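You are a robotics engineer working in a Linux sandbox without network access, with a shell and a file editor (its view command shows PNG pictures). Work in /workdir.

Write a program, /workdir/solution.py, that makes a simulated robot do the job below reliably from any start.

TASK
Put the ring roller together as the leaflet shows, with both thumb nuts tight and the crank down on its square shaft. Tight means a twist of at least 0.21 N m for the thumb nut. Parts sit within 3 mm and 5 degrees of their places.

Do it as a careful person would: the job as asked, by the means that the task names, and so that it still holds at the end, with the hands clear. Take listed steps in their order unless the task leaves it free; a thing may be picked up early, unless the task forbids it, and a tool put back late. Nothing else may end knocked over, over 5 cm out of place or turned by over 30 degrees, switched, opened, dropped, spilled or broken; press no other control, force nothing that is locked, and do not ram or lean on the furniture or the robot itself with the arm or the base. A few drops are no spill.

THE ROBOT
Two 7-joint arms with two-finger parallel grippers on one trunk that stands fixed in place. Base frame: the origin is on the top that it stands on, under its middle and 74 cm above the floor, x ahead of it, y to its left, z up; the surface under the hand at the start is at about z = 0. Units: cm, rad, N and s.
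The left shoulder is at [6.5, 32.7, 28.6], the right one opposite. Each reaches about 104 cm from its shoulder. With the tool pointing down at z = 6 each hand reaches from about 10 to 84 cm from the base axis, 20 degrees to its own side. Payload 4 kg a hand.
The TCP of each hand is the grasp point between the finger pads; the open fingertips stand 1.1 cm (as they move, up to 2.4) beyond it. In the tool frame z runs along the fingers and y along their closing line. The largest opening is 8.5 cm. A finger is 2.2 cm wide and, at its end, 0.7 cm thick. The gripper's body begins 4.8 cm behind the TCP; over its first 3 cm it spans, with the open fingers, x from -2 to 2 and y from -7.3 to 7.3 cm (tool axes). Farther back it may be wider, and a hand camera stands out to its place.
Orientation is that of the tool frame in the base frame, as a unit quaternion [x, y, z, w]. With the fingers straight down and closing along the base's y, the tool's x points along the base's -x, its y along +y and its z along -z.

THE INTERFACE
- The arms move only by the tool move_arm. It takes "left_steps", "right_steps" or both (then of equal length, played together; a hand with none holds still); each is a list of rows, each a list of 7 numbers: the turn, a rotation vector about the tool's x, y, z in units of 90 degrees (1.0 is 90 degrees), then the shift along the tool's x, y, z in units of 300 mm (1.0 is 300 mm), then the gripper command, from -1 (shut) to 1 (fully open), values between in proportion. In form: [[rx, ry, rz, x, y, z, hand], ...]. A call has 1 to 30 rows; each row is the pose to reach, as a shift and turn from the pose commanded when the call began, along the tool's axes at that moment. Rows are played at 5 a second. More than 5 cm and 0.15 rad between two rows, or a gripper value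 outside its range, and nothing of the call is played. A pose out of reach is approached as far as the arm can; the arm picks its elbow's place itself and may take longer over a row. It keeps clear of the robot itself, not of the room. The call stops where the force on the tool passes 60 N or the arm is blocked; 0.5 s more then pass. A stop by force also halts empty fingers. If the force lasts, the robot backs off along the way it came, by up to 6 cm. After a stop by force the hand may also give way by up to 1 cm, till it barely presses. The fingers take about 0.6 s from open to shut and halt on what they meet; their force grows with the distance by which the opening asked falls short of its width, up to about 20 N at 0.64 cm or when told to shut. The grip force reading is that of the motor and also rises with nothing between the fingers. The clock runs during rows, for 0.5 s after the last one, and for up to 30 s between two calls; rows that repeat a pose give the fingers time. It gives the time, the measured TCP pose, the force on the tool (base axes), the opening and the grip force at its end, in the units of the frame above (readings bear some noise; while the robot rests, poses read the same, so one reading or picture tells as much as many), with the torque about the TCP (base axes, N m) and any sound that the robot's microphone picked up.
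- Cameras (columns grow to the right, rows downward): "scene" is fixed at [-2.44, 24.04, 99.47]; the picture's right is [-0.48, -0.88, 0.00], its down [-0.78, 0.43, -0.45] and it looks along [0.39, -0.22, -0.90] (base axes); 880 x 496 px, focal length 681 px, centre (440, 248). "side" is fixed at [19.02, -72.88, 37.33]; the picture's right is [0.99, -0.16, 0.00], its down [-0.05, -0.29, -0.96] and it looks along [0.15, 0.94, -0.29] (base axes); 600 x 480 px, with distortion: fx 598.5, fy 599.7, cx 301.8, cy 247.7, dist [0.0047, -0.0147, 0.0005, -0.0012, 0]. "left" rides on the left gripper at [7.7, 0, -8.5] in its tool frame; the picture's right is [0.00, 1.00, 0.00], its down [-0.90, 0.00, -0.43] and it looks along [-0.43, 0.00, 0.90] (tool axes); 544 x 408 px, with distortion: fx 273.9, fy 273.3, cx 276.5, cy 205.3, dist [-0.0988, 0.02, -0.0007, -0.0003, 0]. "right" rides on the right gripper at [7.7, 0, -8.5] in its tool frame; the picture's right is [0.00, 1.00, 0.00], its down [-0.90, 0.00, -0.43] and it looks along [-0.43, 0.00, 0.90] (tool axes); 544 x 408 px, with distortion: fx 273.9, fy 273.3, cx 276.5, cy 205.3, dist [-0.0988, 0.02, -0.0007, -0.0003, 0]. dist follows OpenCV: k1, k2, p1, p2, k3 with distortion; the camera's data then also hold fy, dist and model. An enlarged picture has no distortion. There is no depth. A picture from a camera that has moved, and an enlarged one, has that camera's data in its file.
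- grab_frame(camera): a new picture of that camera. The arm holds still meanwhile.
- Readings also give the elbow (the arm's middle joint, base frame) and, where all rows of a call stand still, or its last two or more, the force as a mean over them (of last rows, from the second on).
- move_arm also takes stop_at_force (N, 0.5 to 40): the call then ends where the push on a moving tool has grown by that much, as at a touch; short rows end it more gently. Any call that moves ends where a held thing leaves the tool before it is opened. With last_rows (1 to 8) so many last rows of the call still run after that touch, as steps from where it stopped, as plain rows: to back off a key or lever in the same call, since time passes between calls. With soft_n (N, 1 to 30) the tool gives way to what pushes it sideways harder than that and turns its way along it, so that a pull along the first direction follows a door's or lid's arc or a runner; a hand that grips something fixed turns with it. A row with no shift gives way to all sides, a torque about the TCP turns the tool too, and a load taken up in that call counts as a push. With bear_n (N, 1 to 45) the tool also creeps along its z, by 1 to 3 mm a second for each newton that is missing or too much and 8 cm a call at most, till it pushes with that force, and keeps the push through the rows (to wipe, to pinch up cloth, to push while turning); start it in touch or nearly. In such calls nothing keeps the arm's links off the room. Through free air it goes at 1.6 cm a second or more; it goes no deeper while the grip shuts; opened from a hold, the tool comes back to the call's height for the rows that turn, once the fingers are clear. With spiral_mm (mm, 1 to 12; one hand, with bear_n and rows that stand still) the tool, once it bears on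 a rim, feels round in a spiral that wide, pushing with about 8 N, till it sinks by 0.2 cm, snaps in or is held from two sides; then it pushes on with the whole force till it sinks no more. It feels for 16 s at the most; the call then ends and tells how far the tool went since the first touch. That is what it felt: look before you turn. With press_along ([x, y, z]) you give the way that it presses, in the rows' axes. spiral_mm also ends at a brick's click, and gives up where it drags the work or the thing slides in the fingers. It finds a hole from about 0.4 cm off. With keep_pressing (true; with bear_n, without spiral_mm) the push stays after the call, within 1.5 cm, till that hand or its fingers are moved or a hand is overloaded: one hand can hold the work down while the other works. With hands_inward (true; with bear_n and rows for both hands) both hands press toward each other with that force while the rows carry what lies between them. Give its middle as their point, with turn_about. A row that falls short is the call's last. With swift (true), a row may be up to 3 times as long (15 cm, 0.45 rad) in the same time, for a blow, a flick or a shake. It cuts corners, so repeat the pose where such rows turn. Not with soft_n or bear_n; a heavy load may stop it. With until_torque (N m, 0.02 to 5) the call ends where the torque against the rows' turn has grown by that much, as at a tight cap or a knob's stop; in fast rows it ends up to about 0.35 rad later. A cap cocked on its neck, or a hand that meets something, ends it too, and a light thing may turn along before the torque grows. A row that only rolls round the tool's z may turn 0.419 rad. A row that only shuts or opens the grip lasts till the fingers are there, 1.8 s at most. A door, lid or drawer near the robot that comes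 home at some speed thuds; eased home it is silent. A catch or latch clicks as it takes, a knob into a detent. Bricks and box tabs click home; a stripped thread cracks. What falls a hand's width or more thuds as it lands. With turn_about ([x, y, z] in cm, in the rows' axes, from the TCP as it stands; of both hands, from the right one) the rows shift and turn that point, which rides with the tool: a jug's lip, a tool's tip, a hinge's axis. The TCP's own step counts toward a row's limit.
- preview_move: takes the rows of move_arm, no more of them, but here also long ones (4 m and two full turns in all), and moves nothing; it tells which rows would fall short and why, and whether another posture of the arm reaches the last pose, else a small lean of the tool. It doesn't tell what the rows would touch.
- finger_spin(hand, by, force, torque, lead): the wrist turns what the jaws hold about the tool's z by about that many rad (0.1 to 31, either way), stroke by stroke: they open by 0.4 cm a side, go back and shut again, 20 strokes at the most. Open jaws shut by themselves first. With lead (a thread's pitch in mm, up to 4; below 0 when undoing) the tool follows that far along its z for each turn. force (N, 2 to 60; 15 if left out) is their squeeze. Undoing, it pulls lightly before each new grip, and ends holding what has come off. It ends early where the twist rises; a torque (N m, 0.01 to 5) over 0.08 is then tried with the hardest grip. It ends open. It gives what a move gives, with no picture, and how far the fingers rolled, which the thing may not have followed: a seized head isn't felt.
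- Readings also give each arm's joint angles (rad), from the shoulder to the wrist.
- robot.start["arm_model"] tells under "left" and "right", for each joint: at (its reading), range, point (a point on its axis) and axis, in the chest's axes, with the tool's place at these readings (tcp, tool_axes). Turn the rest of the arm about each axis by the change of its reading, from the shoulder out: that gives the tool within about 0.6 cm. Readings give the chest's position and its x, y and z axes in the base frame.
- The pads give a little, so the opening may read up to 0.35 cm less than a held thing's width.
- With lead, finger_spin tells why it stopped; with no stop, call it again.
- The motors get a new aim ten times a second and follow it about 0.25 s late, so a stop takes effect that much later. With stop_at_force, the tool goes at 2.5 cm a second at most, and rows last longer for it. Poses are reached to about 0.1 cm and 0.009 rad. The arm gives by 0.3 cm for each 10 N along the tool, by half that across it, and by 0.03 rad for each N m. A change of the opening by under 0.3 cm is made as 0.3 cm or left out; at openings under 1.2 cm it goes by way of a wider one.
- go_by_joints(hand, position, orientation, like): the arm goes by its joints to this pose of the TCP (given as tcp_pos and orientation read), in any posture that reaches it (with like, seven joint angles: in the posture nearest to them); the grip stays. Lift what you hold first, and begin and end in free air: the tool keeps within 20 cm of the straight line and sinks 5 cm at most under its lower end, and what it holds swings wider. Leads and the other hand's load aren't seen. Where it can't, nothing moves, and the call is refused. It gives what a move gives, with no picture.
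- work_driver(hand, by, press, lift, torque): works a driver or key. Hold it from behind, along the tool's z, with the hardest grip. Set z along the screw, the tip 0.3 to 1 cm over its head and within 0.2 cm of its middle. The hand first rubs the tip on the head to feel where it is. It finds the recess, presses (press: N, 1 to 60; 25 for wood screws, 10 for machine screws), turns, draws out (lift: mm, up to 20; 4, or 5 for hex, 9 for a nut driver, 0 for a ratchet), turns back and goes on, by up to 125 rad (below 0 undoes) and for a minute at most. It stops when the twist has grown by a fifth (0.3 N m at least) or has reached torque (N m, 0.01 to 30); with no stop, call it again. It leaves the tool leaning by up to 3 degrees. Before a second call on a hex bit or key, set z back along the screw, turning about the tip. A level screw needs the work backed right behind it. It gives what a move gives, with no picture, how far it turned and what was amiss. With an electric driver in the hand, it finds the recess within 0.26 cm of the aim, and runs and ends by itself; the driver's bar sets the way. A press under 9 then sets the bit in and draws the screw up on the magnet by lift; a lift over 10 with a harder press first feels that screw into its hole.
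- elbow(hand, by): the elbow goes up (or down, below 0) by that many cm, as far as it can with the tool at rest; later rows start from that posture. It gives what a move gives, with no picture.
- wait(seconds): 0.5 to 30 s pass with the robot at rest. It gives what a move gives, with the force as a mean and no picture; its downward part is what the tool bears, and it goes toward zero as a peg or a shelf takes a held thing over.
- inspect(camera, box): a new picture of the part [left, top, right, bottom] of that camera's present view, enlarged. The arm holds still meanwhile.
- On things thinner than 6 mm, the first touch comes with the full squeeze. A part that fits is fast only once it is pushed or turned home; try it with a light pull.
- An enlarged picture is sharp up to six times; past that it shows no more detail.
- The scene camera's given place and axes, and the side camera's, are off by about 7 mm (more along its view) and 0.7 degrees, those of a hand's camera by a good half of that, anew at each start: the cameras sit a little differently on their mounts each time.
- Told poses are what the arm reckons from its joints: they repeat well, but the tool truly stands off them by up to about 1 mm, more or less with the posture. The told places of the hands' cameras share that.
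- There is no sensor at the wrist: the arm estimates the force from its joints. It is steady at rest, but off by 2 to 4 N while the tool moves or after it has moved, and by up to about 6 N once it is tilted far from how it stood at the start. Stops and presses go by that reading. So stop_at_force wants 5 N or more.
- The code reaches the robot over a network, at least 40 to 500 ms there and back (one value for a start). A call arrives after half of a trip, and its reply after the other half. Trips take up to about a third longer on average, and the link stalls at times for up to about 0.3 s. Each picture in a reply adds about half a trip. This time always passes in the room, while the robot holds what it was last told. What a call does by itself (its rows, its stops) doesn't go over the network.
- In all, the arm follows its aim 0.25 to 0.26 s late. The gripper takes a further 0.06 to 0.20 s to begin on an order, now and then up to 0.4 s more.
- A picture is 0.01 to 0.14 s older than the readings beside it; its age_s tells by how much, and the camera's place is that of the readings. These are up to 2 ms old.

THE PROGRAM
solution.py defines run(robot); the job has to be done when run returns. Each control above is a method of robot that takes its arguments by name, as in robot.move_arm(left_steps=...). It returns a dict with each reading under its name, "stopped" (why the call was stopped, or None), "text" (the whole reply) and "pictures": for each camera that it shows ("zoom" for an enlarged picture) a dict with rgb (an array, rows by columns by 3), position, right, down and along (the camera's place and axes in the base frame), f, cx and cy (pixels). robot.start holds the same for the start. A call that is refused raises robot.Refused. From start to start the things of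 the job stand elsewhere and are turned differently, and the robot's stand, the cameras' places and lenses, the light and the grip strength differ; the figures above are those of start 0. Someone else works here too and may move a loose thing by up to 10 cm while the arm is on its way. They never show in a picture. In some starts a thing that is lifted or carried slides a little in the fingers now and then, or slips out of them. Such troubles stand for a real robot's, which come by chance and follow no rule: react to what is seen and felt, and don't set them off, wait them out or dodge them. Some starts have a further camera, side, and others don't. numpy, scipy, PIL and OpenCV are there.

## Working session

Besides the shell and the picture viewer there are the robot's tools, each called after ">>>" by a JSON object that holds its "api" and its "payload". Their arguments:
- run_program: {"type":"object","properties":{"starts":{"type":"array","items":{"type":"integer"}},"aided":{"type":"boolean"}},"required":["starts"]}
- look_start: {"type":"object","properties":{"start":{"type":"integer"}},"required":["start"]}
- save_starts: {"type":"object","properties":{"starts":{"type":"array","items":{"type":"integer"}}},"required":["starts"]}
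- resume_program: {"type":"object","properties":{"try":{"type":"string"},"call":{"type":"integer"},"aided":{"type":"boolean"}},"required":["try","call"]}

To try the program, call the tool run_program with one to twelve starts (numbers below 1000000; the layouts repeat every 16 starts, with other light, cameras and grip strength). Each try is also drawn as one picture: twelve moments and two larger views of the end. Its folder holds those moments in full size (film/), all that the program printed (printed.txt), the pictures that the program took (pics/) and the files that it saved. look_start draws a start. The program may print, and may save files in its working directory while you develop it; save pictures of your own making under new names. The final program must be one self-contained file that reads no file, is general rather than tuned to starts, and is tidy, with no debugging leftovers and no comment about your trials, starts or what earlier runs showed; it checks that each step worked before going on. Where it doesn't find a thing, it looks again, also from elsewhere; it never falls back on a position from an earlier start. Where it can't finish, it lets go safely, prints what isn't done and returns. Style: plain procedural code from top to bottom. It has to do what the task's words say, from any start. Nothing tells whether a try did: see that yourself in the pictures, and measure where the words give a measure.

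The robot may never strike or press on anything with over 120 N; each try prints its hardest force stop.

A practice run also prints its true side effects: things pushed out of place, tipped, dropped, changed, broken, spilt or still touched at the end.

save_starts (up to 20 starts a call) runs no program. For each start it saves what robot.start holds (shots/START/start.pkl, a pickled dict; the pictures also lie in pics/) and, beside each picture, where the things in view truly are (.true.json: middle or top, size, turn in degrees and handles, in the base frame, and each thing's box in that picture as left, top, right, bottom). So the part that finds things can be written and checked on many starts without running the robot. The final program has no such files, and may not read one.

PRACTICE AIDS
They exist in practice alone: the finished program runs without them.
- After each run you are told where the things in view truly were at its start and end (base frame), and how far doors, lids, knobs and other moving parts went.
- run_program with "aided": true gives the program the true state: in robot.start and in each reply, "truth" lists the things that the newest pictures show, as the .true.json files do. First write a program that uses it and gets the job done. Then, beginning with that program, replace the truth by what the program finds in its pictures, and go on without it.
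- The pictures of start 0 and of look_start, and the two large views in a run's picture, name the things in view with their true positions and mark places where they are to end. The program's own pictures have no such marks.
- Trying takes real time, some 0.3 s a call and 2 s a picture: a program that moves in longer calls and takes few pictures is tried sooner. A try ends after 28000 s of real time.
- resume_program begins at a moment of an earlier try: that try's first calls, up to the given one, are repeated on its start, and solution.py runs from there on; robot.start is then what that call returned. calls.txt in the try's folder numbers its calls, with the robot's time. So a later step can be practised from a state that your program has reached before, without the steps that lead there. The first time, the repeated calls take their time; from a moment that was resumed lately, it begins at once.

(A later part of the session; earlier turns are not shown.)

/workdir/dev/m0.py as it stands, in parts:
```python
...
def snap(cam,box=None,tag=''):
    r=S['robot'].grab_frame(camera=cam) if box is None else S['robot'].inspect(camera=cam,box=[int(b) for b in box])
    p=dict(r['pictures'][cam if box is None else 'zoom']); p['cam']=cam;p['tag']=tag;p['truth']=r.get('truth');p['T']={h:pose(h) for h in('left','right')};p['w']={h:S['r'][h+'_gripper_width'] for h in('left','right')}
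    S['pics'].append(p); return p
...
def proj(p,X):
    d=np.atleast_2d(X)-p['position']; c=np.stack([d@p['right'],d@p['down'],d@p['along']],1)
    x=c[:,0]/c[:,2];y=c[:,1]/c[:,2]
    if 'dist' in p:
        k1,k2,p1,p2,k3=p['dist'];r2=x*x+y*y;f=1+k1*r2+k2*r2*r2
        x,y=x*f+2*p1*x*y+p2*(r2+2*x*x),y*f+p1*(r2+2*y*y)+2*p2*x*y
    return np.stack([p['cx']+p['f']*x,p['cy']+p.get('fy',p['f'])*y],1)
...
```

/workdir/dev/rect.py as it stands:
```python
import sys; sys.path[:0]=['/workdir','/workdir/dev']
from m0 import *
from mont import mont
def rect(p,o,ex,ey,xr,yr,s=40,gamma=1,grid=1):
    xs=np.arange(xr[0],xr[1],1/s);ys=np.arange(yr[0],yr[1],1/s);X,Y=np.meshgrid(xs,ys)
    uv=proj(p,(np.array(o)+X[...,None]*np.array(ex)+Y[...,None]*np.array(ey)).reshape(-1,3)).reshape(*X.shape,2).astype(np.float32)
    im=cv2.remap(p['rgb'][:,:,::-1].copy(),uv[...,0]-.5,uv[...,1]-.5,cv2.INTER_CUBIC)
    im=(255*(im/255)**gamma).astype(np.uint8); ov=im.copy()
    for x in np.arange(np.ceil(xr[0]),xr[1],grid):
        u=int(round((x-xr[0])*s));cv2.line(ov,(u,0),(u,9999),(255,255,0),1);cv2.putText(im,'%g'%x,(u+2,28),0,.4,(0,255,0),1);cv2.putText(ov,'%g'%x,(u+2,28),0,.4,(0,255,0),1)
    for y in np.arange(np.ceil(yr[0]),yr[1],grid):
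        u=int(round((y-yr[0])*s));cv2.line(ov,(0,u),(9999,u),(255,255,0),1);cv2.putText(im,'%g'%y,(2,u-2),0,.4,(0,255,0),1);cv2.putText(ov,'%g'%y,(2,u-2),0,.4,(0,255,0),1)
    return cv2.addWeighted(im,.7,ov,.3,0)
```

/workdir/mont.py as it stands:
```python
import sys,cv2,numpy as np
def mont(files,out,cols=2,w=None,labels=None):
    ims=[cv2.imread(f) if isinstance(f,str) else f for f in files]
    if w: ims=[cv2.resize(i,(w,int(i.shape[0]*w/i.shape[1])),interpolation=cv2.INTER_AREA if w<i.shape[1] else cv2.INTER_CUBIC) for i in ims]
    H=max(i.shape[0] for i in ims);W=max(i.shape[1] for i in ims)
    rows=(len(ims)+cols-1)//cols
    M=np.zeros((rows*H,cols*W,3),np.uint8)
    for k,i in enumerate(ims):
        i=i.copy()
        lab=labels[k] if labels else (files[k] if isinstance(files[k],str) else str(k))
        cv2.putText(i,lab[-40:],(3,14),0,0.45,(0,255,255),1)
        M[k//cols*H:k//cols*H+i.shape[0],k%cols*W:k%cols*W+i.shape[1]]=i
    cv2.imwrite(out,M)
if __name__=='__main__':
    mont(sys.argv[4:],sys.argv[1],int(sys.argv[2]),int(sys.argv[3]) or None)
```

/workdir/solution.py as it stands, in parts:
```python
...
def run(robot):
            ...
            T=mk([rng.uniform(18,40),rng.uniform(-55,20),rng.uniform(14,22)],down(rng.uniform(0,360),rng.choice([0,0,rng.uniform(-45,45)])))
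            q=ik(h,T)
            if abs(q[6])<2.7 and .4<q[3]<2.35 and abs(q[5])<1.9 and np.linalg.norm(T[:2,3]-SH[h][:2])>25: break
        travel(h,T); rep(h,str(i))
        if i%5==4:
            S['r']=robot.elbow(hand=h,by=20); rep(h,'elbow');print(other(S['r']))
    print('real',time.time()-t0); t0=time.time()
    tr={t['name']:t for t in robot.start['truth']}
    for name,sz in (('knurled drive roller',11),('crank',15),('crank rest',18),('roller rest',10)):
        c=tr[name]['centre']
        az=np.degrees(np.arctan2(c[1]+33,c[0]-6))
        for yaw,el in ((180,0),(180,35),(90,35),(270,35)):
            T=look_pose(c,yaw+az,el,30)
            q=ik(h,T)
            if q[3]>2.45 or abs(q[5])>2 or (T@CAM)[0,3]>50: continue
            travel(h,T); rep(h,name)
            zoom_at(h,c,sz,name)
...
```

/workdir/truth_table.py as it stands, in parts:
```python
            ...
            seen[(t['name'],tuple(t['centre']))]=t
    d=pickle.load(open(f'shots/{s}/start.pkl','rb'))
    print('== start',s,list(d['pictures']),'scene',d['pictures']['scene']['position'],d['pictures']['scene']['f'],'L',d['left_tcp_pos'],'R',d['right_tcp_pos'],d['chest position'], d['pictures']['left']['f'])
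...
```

View /workdir/v/a.png

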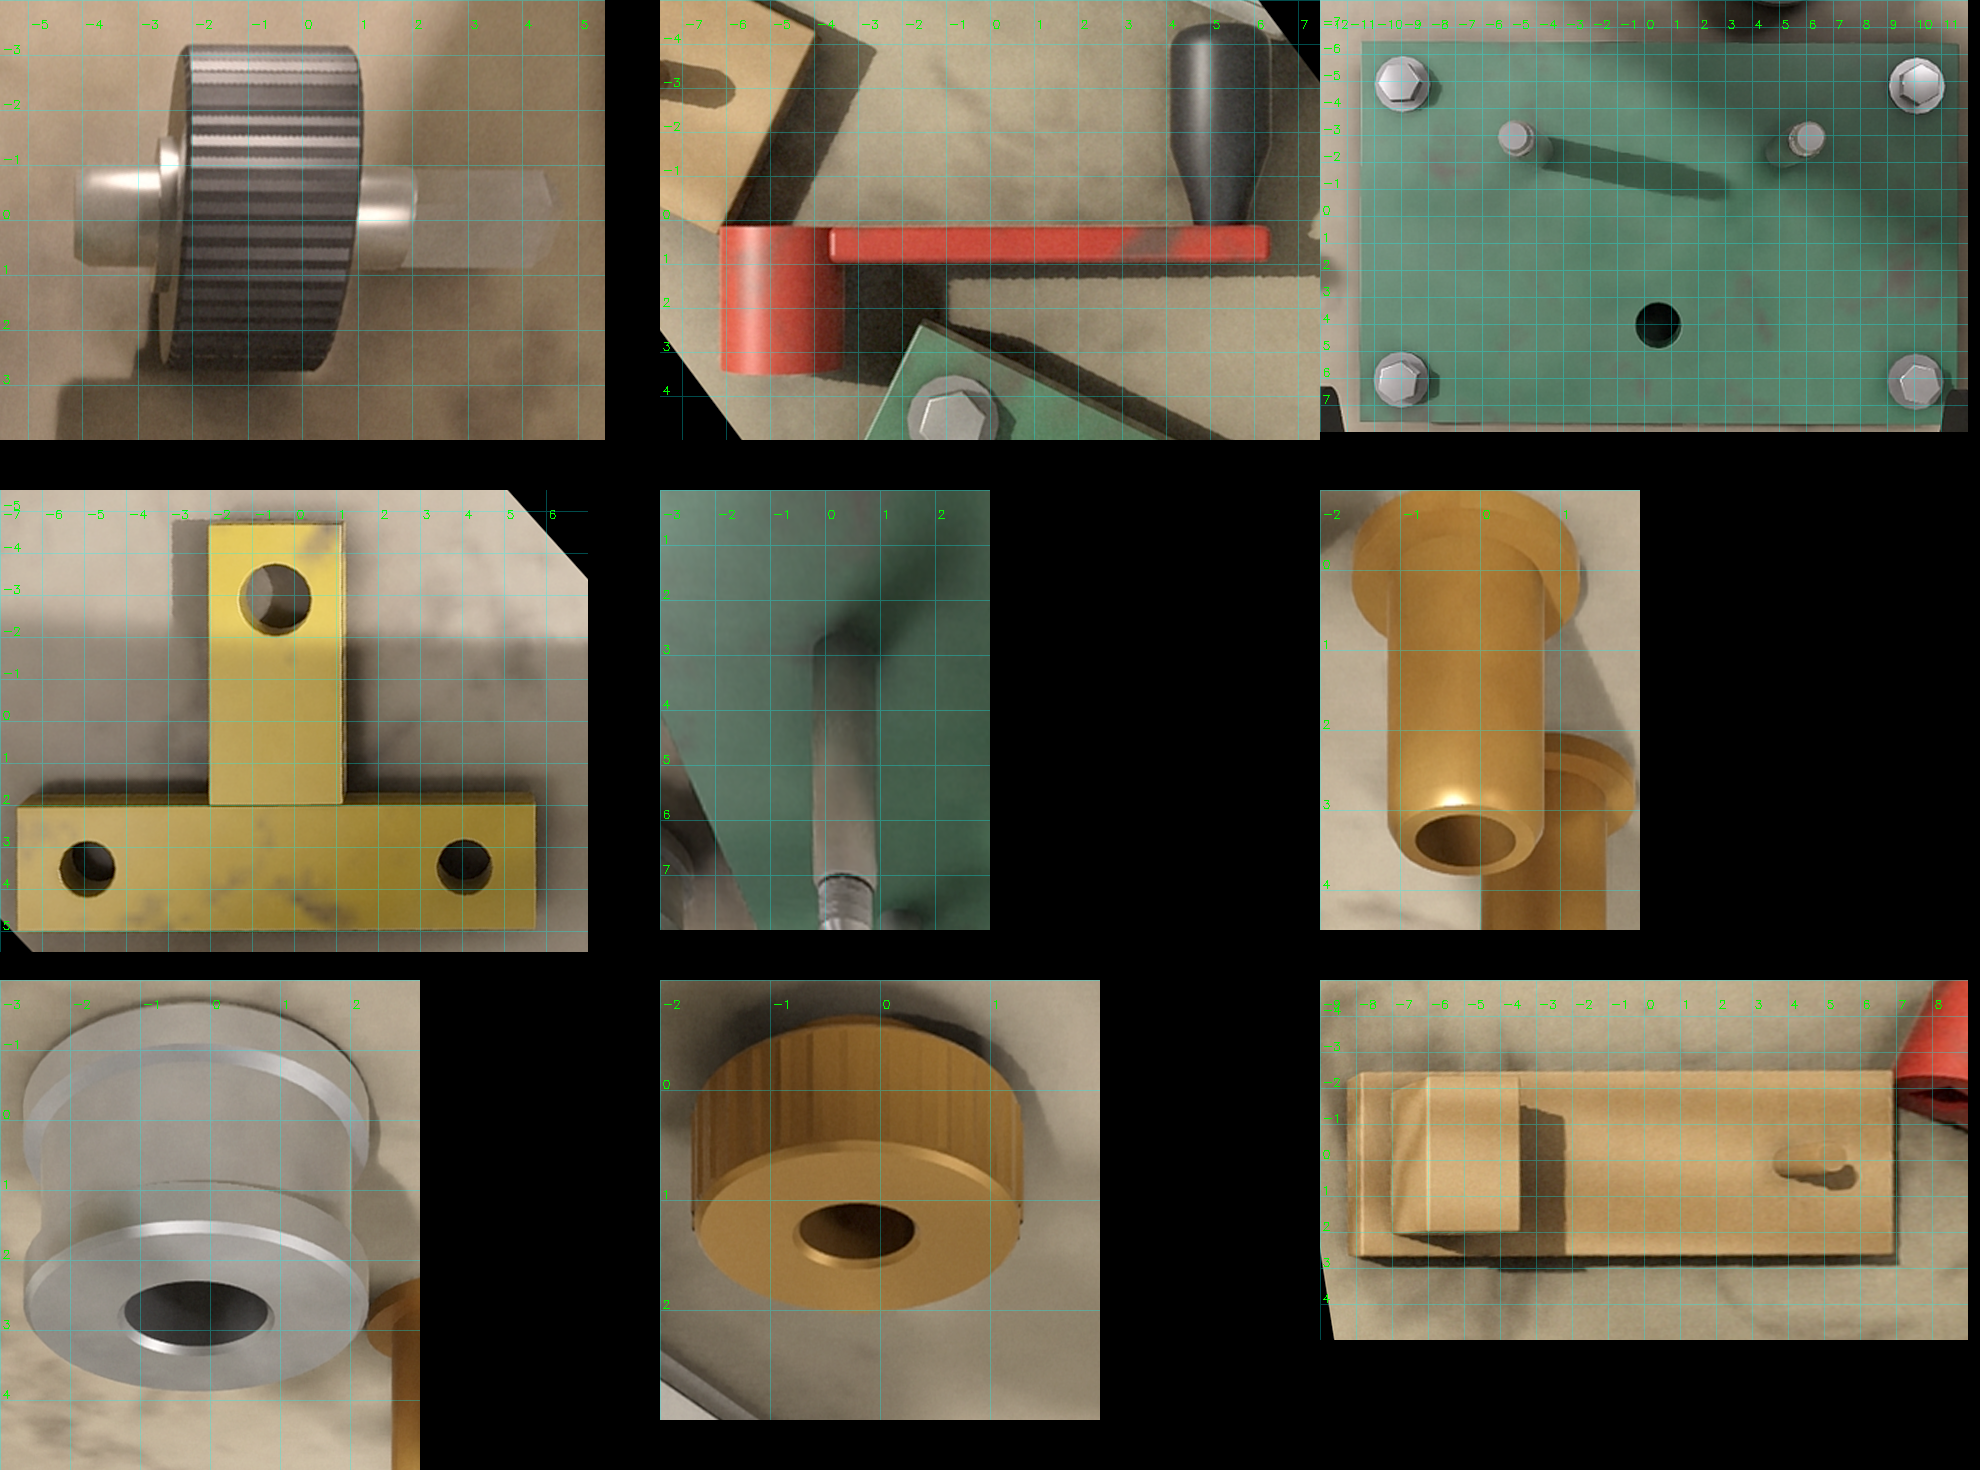

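```bash
cd /workdir; cat > dev/colstat.py <<'E'
import sys,glob,json,os; sys.path[:0]=['/workdir/dev']
from rect import *
W=700
plot=np.full((W,W+200,3),255,np.uint8)
col={'bronze bush':(0,100,200),'thumb nut':(0,60,120),'grooved roller':(150,150,150),'knurled drive roller':(0,0,0),'bridge plate':(0,220,220),'crank':(0,0,255),'crank rest':(255,0,255),'roller rest':(255,0,255),'table':(255,100,0),'green':(0,160,0)}
def px(u,v): return (int(200+u*300),int(520-v*300))
for u in np.arange(-.5,2.6,.5): cv2.line(plot,px(u,-2),px(u,3),(220,220,220));cv2.putText(plot,str(u),px(u,-.55),0,.4,0)
for v in np.arange(-.5,2.1,.5): cv2.line(plot,px(-2,v),px(3,v),(220,220,220));cv2.putText(plot,str(v),px(-.6,v),0,.4,0)
rng=np.random.default_rng(0);st={};tabs=[];side=[]
for d in sorted(glob.glob('shots/*')):
    s=pickle.load(open(d+'/start.pkl','rb')); side.append('side' in s['pictures'])
    for cam in ('left','right'):
        p=s['pictures'][cam]; L=np.log(cv2.blur(p['rgb'].astype(np.float32),(3,3))+4)
        C=np.dstack([L[...,0]-L[...,1],L[...,1]-L[...,2],L.mean(2)])
        g=np.array([[x,y,0] for x in range(15,48) for y in range(-45,55)]);uv=proj(p,g).astype(int)
        ok=(uv[:,0]>0)&(uv[:,0]<544)&(uv[:,1]>0)&(uv[:,1]<230)&(np.abs(g[:,1]-p['position'][1])<35)
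        t=C[uv[ok,1],uv[ok,0]];m=np.median(t,0);tabs.append(m)
        for c in t[rng.integers(len(t),size=25)]-m: cv2.circle(plot,px(*c[:2]),1,col['table'],-1)
        for th in json.load(open(f'{d}/pics/000_{cam}.true.json'))['things']:
            if th['name'] not in col or 'box' not in th: continue
            x0,y0,x1,y1=th['box']
            if y1>250 or y0<2 or x0<2 or x1>542: continue
            c=(C[y0:y1,x0:x1]-m).reshape(-1,3)
            n=th['name']
            key={'crank':c[:,0],'grooved roller':-c[:,1]+.3*c[:,2].clip(-9,0),'knurled drive roller':-c[:,2]}.get(n,c[:,1])
            c=c[key>np.quantile(key,.85 if n=='crank' else .7)]
            st.setdefault(n,[]).append(np.median(c,0))
            for k in c[rng.integers(len(c),size=6)]: cv2.circle(plot,px(*k[:2]),2,col[n],-1)
cv2.imwrite('v/a.png',plot)
np.set_printoptions(precision=2,suppress=True)
for n,v in list(st.items())+[('table',tabs)]: print(n,len(v),*np.quantile(v,[0,.05,.5,.95,1],axis=0).T)
print(sum(side),len(side))
E
rm v/a.png; python3 dev/colstat.py
```

```text
bronze bush 71 [0.28 0.29 0.34 0.39 0.42] [0.52 0.59 0.69 0.78 0.84] [-1.64 -1.36 -0.88 -0.67 -0.63]
grooved roller 51 [-0.09 -0.08 -0.07 -0.06 -0.03] [-0.2  -0.18 -0.15 -0.13 -0.07] [-0.51 -0.28 -0.02  0.52  0.61]
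thumb nut 79 [0.2  0.22 0.25 0.28 0.31] [0.43 0.47 0.6  0.65 0.67] [-0.83 -0.7  -0.52 -0.35 -0.2 ]
crank 43 [0.48 0.55 0.9  1.14 1.19] [-0.12 -0.11  0.01  0.07  0.09] [-1.1  -1.04 -0.65 -0.31 -0.25]
crank rest 45 [0.15 0.15 0.17 0.19 0.2 ] [0.16 0.18 0.23 0.26 0.27] [-0.84 -0.72 -0.38 -0.09 -0.06]
knurled drive roller 16 [-0.09 -0.09 -0.02  0.02  0.03] [-0.2  -0.16 -0.08 -0.04 -0.04] [-1.59 -1.56 -1.28 -1.11 -1.03]
roller rest 12 [0.1  0.11 0.13 0.15 0.15] [0.09 0.1  0.13 0.17 0.18] [-0.98 -0.83 -0.02  0.03  0.03]
bridge plate 4 [0.09 0.09 0.1  0.11 0.11] [0.75 0.76 0.82 0.9  0.91] [-0.21 -0.21 -0.1   0.05  0.06]
table 84 [-0.05  0.03  0.08  0.13  0.21] [0.13 0.14 0.2  0.27 0.33] [4.57 4.65 4.88 5.09 5.15]
42 42
```

View /workdir/v/a.png

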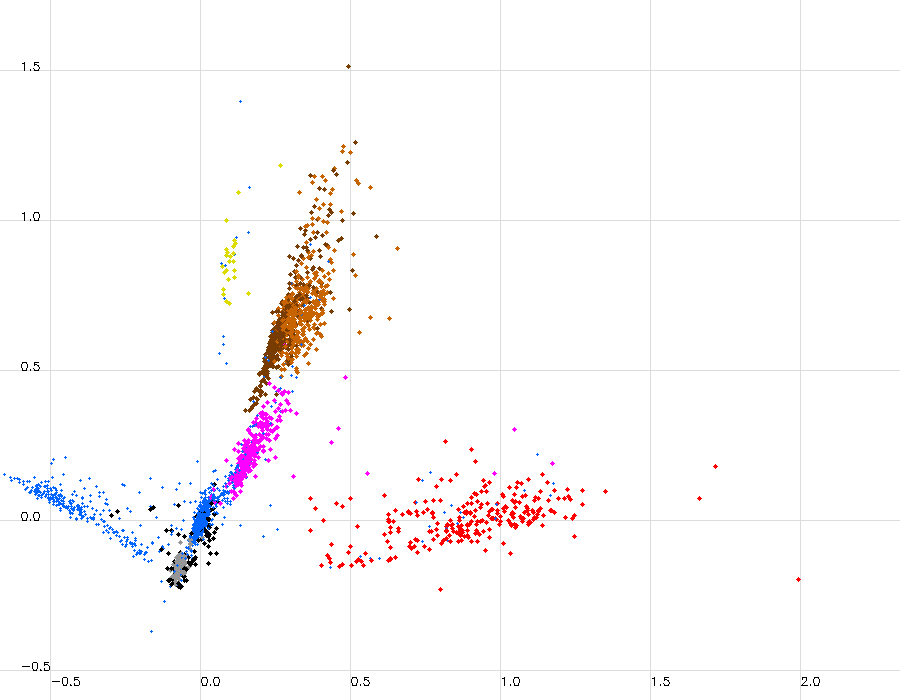

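```bash
cd /workdir; cat > dev/cls.py <<'E'
import sys,glob,json,os; sys.path[:0]=['/workdir/dev']
from rect import *
def ramp(x,a,b): return np.clip((x-a)/(b-a),0,1)
def classes(C):
    u,v,l=C[...,0],C[...,1],C[...,2];w=.45*u+.89*v
    green=ramp(-u+.4*np.minimum(v,0)*1,.08,.24)
    red=ramp(u-.6*np.maximum(v,0),.2,.5)
    rich=ramp(v,.28,.5)
    gold=ramp(v-4*u,-.15,.15)
    return dict(green=green,red=red,yellow=rich*gold*(1-green),bronze=rich*(1-gold)*(1-red),wood=ramp(w,.07,.15)*(1-rich)*(1-red)*ramp(u,.04,.1),
      steel=ramp(-w,.05,.12)*(1-green)*ramp(l,-.95,-.7),dark=ramp(-l,.6,.95)*ramp(w,.08,-.02)*(1-green))
COL=dict(green=(0,200,0),red=(0,0,255),yellow=(0,255,255),bronze=(0,120,255),wood=(255,0,255),steel=(255,255,255),dark=(255,80,0))
ims=[]
for s,cam in [(0,'right'),(12,'scene'),(13,'right'),(35,'left'),(41,'right'),(7,'scene')]:
    p=pickle.load(open(f'shots/{s}/start.pkl','rb'))['pictures'][cam]
    L=np.log(cv2.GaussianBlur(p['rgb'].astype(np.float32),(0,0),.8)+4)
    C=np.dstack([L[...,0]-L[...,1],L[...,1]-L[...,2],L.mean(2)])
    g=np.array([[x,y,0] for x in range(15,48) for y in range(-45,55)]);uv=proj(p,g).astype(int)
    ok=(uv[:,0]>0)&(uv[:,0]<544)&(uv[:,1]>0)&(uv[:,1]<(230 if cam!='scene' else 490))&(np.abs(g[:,1]-p['position'][1])<35)
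    m=np.median(C[uv[ok,1],uv[ok,0]],0)
    o=sum(k[...,None]*np.array(COL[n]) for n,k in classes(C-m).items()).clip(0,255).astype(np.uint8)
    sl=np.s_[:300,:544] if cam!='scene' else np.s_[100:400,180:724]
    ims+= [p['rgb'][:,:,::-1][sl],o[sl]]
mont(ims,'v/a.png',4,450,['']*12)
E
rm v/a.png; python3 dev/cls.py
```

```text
(no output)
```

View /workdir/v/a.png

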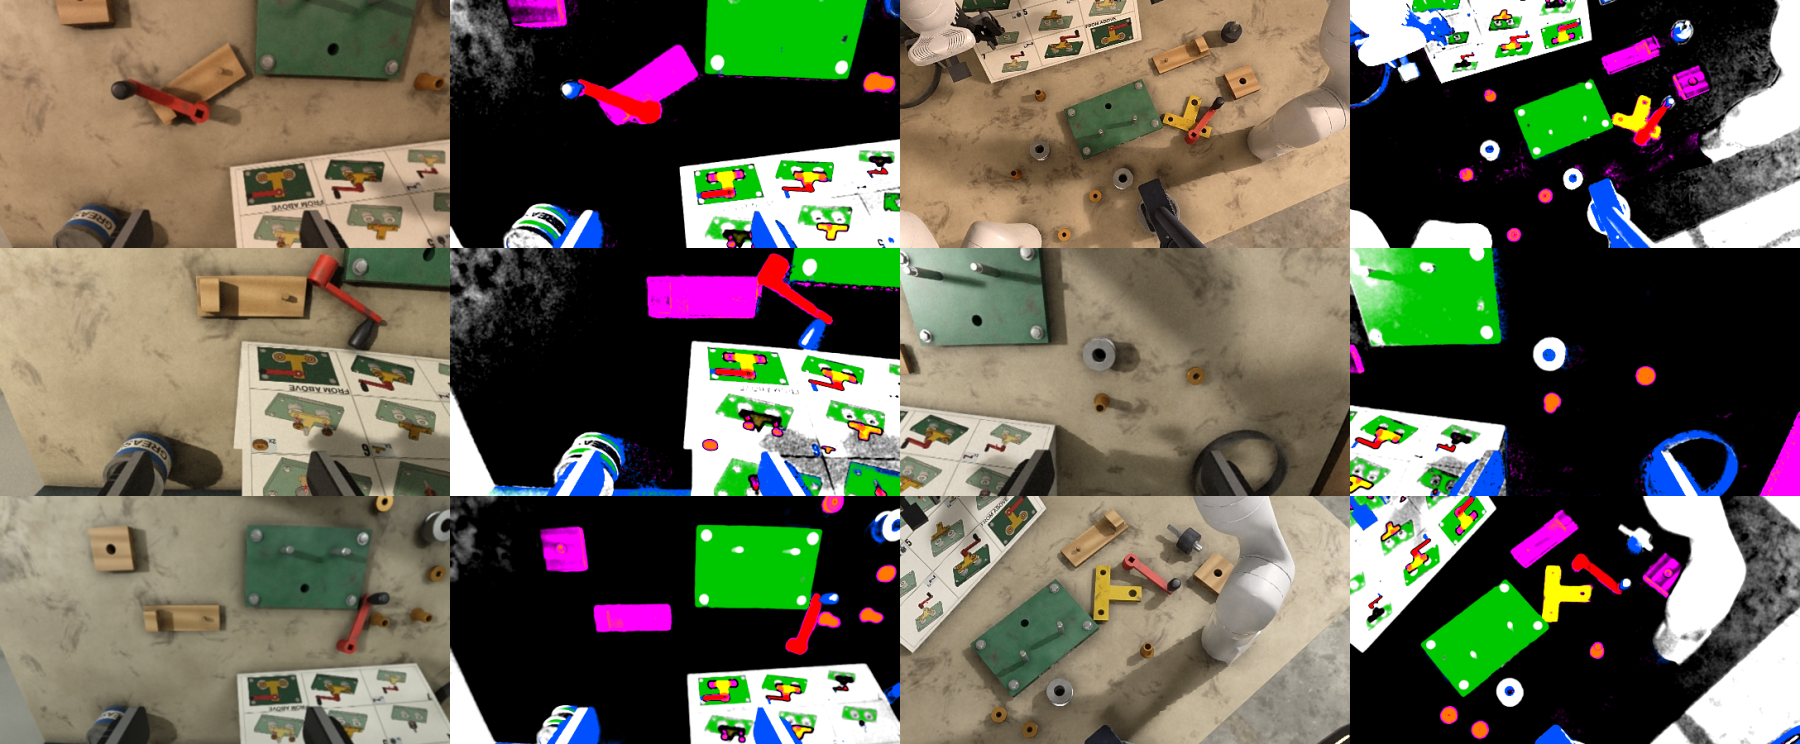

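```bash
cd /workdir
mkdir -p src; cat > src/10_frames.py <<'E'
# ---------------------------------------------------------------- poses

def pose(position=(0, 0, 0), rotation=np.eye(3)):
    matrix = np.eye(4)
    matrix[:3, :3], matrix[:3, 3] = rotation, position
    return matrix


def turn(axes, *degrees):
    return pose(rotation=Rotation.from_euler(axes, degrees, degrees=True).as_matrix().reshape(3, 3))


def twist(vector):
    """The pose given by a rotation vector followed by a shift."""
    return pose(vector[3:], Rotation.from_rotvec(vector[:3]).as_matrix())


def untwist(matrix):
    return np.r_[Rotation.from_matrix(matrix[:3, :3]).as_rotvec(), matrix[:3, 3]]


def raised(matrix, height):
    return pose((0, 0, height)) @ matrix


def carried(matrix, points):
    return np.asarray(points) @ matrix[:3, :3].T + matrix[:3, 3]


def ramp(value, low, high):
    return np.clip((value - low) / (high - low), 0, 1)


def unit(vectors):
    return vectors / (norm(vectors, axis=-1, keepdims=True) + 1e-12)


E
cat > src/20_shapes.py <<'E'
# ---------------------------------------------------------------- shapes

def edge_marks(start, end, first_normal, second_normal, spacing):
    """Points along an edge: place, direction, the normals of both faces, and the length each stands for."""
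    length = norm(end - start)
    count = max(1, round(length / spacing))
    return [np.r_[start + (end - start) * (k + 0.5) / count, (end - start) / length, first_normal, second_normal,
                  length / count] for k in range(count)]


def solid(paint, corners, spacing=0.25):
    """A convex piece of a thing."""
    hull = ConvexHull(corners)
    normals = hull.equations[:, :3]
    marks = []
    for face, neighbours in enumerate(hull.neighbors):
        for corner, other in enumerate(neighbours):
            if other > face and normals[face] @ normals[other] < 0.9999:
                ends = hull.points[np.delete(hull.simplices[face], corner)]
                marks += edge_marks(*ends, normals[face], normals[other], spacing)
    return dict(paint=paint, corners=hull.points[hull.vertices], marks=np.array(marks),
                planes=np.unique(hull.equations.round(5), axis=0))


def ring(radius, z, x=0.0, y=0.0, sides=32):
    """A level polygon whose mean radius is the given one; four sides give a square of that half width."""
    angles = (np.arange(sides) + 0.5) * 2 * np.pi / sides
    radius *= np.sqrt(2) if sides == 4 else 2 / (1 + np.cos(np.pi / sides))
    return np.c_[x + radius * np.cos(angles), y + radius * np.sin(angles), np.full(sides, z)]


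def lathe(paint, profile, x=0.0, y=0.0, sides=32):
    return solid(paint, np.vstack([ring(radius, z, x, y, sides) for radius, z in profile]))


def box(paint, xs, ys, zs, spacing=0.3):
    return solid(paint, list(product(xs, ys, zs)), spacing)


def shape(solids, holes=()):
    """A thing: convex pieces, and the rims of its holes as (corners, 1 if it opens upward else -1)."""
    marks = [piece["marks"] for piece in solids]
    for corners, side in holes:
        facing = np.array([0.0, 0.0, side])
        marks.append(np.vstack([edge_marks(a, b, facing, facing, 0.2)
                                for a, b in zip(corners, np.roll(corners, 1, axis=0))]))
    paints = [piece["paint"] for piece in solids] + ["hole"] * len(holes)
    corners = np.vstack([piece["corners"] for piece in solids])
    middle = (corners.min(0) + corners.max(0)) / 2
    return dict(solids=solids, holes=holes, marks=np.vstack(marks), corners=corners, middle=middle,
                paints=np.repeat(paints, [len(m) for m in marks]), radius=norm(corners - middle, axis=1).max())


E
cat > dev/dims.py <<'E'
import sys,pickle,cv2,numpy as np
sys.path[:0]=['/workdir','/workdir/dev']
from itertools import product
from numpy.linalg import inv,norm
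from scipy.spatial import ConvexHull,cKDTree
from scipy.spatial.transform import Rotation
from scipy.optimize import least_squares
from mont import mont
for f in ('10_frames','20_shapes'): exec(open(f'/workdir/src/{f}.py').read())
def mkview(p):
    rgb=cv2.GaussianBlur(p['rgb'].astype(np.float32),(0,0),.8)
    return dict(pose=pose(p['position'],np.c_[p['right'],p['down'],p['along']]),f=p['f'],c=np.array([p['cx'],p['cy']]),rgb=p['rgb'],
      tones=np.dstack([2*(rgb[...,0]-rgb[...,1]),2*(rgb[...,1]-rgb[...,2]),rgb.mean(2)]))
def project(view,X):
    c=(X-view['pose'][:3,3])@view['pose'][:3,:3]; return view['c']+view['f']*c[:,:2]/c[:,2:]
def hidden(sh,pts,eye):
    d=eye-pts;out=np.zeros(len(pts),bool)
    for s in sh['solids']:
        a=pts@s['planes'][:,:3].T+s['planes'][:,3]+.015;b=d@s['planes'][:,:3].T
        t=-a/np.where(np.abs(b)<1e-9,1e-9,b)
        out|=np.where(b<0,t,0).max(1)<np.where(b>=0,t,1).min(1)
    return out
def marks(view,sh,T):
    m=sh['marks'];eye=carried(inv(T),view['pose'][:3,3]);d=unit(eye-m[:,:3])
    a=(d*m[:,6:9]).sum(1);b=(d*m[:,9:12]).sum(1);dot=(m[:,6:9]*m[:,9:12]).sum(1)
    k=((a>0)!=(b>0))|((a>.1)&(b>.1)&((dot<.87)|(sh['paints']=='hole')))
    m=m[k];m=m[~hidden(sh,m[:,:3],eye)]
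    X=carried(T,m[:,:3]);uv=project(view,X);t=unit(project(view,X+.01*m[:,3:6]@T[:3,:3].T)-uv)
    H,W=view['rgb'].shape[:2];k=(uv>3).all(1)&(uv[:,0]<W-3)&(uv[:,1]<H-3)
    return X[k],uv[k],np.c_[t[:,1],-t[:,0]][k]
def edges(view,uv,n,sig):
    R=int(2.5*sig)+2;s=np.arange(-R,R+1);t=np.c_[n[:,1],-n[:,0]]
    pr=0
    for o in(-1.5,0,1.5):
        q=((uv+o*t)[:,None]+s[:,None]*n[:,None]-.5).astype(np.float32);pr=pr+cv2.remap(view['tones'],q,None,cv2.INTER_LINEAR,borderMode=cv2.BORDER_REPLICATE)/3
    G=norm(np.gradient(pr,axis=1),axis=2)/(pr[...,2].mean(1,keepdims=True)+20)
    pk=(G[:,1:-1]>=G[:,:-2])&(G[:,1:-1]>G[:,2:]);st=G**2/(G**2+.03**2)
    sc=pk*st[:,1:-1]*np.exp(-.5*(s[1:-1]/sig)**2);i=sc.argmax(1)+1;r=np.arange(len(i))
    a,b,c=G[r,i-1],G[r,i],G[r,i+1]
    return s[i]+np.clip(.5*(a-c)/(a-2*b+c-1e-9),-.5,.5),st[r,i]*pk[r,i-1]
def fit(view,sh,T,sigs=(14,10,8,6,4,3,2,2,1.5,1.5),prior=(.02,.02,.05,.5,.5,.5)):
    T0=T
    for sig in sigs:
        X,uv,n=marks(view,sh,T);d,w=edges(view,uv,n,sig);c=carried(T,sh['middle'])
        g=np.stack([((project(view,X+e*.01)-uv)*n).sum(1)/.01 for e in np.eye(3)],1);J=np.c_[np.cross(X-c,g),g]
        off=np.r_[untwist(T@inv(T0))[:3],c-carried(T0,sh['middle'])];x=np.zeros(6);P=np.diag(1/np.array(prior)**2)
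        for _ in range(4):
            ww=w/(1+((d-J@x)/(.6*sig))**2)/sig**2*.3
            x=np.linalg.solve(J.T@(ww[:,None]*J)+P,J.T@(ww*d)-P@off)
        T=pose(c)@twist(x)@pose(-c)@T
    return T
def draw(view,sh,T,pad=15,W=600):
    X,uv,n=marks(view,sh,T);lo=np.maximum(uv.min(0)-pad,0).astype(int);hi=(uv.max(0)+pad).astype(int)
    im=view['rgb'][lo[1]:hi[1],lo[0]:hi[0],::-1];k=min(W/im.shape[1],W*.75/im.shape[0]);im=cv2.resize((255*(im/255)**.75).astype(np.uint8),None,fx=k,fy=k,interpolation=cv2.INTER_CUBIC)
    for q in (uv-lo)*k-.5: cv2.circle(im,(int(q[0]*8),int(q[1]*8)),8,(255,255,0),-1,cv2.LINE_AA,3)
    return im
def measure(make,par,free,views,Ts,rounds=(5,3,2,1.5)):
    par=dict(par);Ts=[fit(v,make(**par),T) for v,T in zip(views,Ts)]
    for sig in rounds:
        sh=make(**par);obs=[]
        for v,T in zip(views,Ts):
            X,uv,n=marks(v,sh,T);d,w=edges(v,uv,n,sig);obs.append((X,uv,n,d,w))
        Js=[]
        shs=[make(**{**par,k:par[k]+.004}) for k in free]
        for i,(v,T,(X,uv,n,d,w)) in enumerate(zip(views,Ts,obs)):
            J=np.zeros((len(X),len(free)+6*len(views)))
            for j,s2 in enumerate(shs):
                X2,uv2,n2=marks(v,s2,T);dist,k=cKDTree(np.c_[X2,.2*np.abs(n2)]).query(np.c_[X,.2*np.abs(n)]);col=((uv2[k]-uv)*n).sum(1)/.004
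                J[:,j]=np.where(dist<.02,col,0)
            c=carried(T,sh['middle']);g=np.stack([((project(v,X+e*.01)-uv)*n).sum(1)/.01 for e in np.eye(3)],1)
            J[:,len(free)+6*i:len(free)+6*i+6]=np.c_[np.cross(X-c,g),g];Js.append(J)
        J=np.vstack(Js);d=np.concatenate([o[3] for o in obs]);w=np.concatenate([o[4] for o in obs]);x=np.zeros(J.shape[1])
        P=np.diag(1/np.r_[[.1]*len(free),[.01,.01,.02,.3,.3,.3]*len(views)]**2)
        for _ in range(6):
            ww=w/(1+((d-J@x)/(.5*sig))**2);A=J.T@(ww[:,None]*J)+P;x=np.linalg.solve(A,J.T@(ww*d))
        for j,k in enumerate(free):par[k]+=x[j]
        for i in range(len(views)):
            c=carried(Ts[i],sh['middle']);Ts[i]=pose(c)@twist(x[len(free)+6*i:][:6])@pose(-c)@Ts[i]
    sd=np.sqrt(np.diag(inv(A)))
    print(' '.join(f'{k}={par[k]:.3f}({sd[j]*1e3:.0f})' for j,k in enumerate(free)),'| med',np.median(np.abs(d[w>.5])).round(2))
    print('   ',[tuple(T[:3,3].round(2).tolist()) for T in Ts])
    return par,Ts,[draw(v,make(**par),T) for v,T in zip(views,Ts)]
A=pickle.load(open('/workdir/runs/005_start10/pics.pkl','rb'));P=pickle.load(open('/workdir/runs/006_start0/pics.pkl','rb'));Q=pickle.load(open('/workdir/runs/006_start13/pics.pkl','rb'))
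E
cat > dev/dims1.py <<'E'
from dims import *
out=[]
def plate(top,W,D,px,py,hy,hr,pr,sh,sr,st,tr,ch,bx,by,wr,wt):
    s=[box('g',(-D,D),(-W,W),(0,top))]
    for y in(-px,px): s+=[lathe('s',[(pr,top),(pr,sh)],py,y),lathe('s',[(sr,sh),(sr,st-ch),(tr,st)],py,y)]
    for x,y in product((-by,by),(-bx,bx)): s+=[lathe('s',[(wr,top),(wr,top+wt)],x,y)]
    return shape(s,[(ring(hr,top,hy,0),1)])
par=dict(top=1.8,W=11,D=7,px=4.5,py=-3,hy=3.5,hr=.83,pr=.6,sh=6,sr=.5,st=7.4,tr=.4,ch=.15,bx=9.5,by=5.5,wr=1,wt=.15)
V=[mkview(A[i]) for i in(1,6,11,16,26,2,27,28)]
T=pose((26.5,.5,0))
p,Ts,im=measure(plate,par,[k for k in par if k!='W'],V,[T]*8,(10,8,5,3,2,1.5))
mont([im[i] for i in (0,2,4,5,6,7)],'v/a.png',3,None,['']*6)
E
rm -f v/a.png; cd dev; sed -i "s#'v/a.png'#'/workdir/v/a.png'#" dims1.py; time python3 dims1.py
```

```text
top=1.753(20) D=7.007(3) px=4.509(3) py=-3.004(4) hy=3.400(7) hr=0.832(5) pr=0.584(2) sh=6.344(21) sr=0.516(3) st=7.212(21) tr=0.409(3) ch=0.385(36) bx=9.421(4) by=5.409(4) wr=1.003(2) wt=0.158(7) | med 0.24
    [(26.69, 1.04, 0.21), (26.6, 1.03, 0.06), (26.55, 1.4, 0.37), (26.26, 1.54, 0.25), (26.32, 0.63, 0.43), (26.66, 1.03, 0.22), (26.47, -1.15, 0.8), (26.58, -1.36, 1.04)]
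real	0m12.418s
user	0m12.201s
sys	0m0.468s
```

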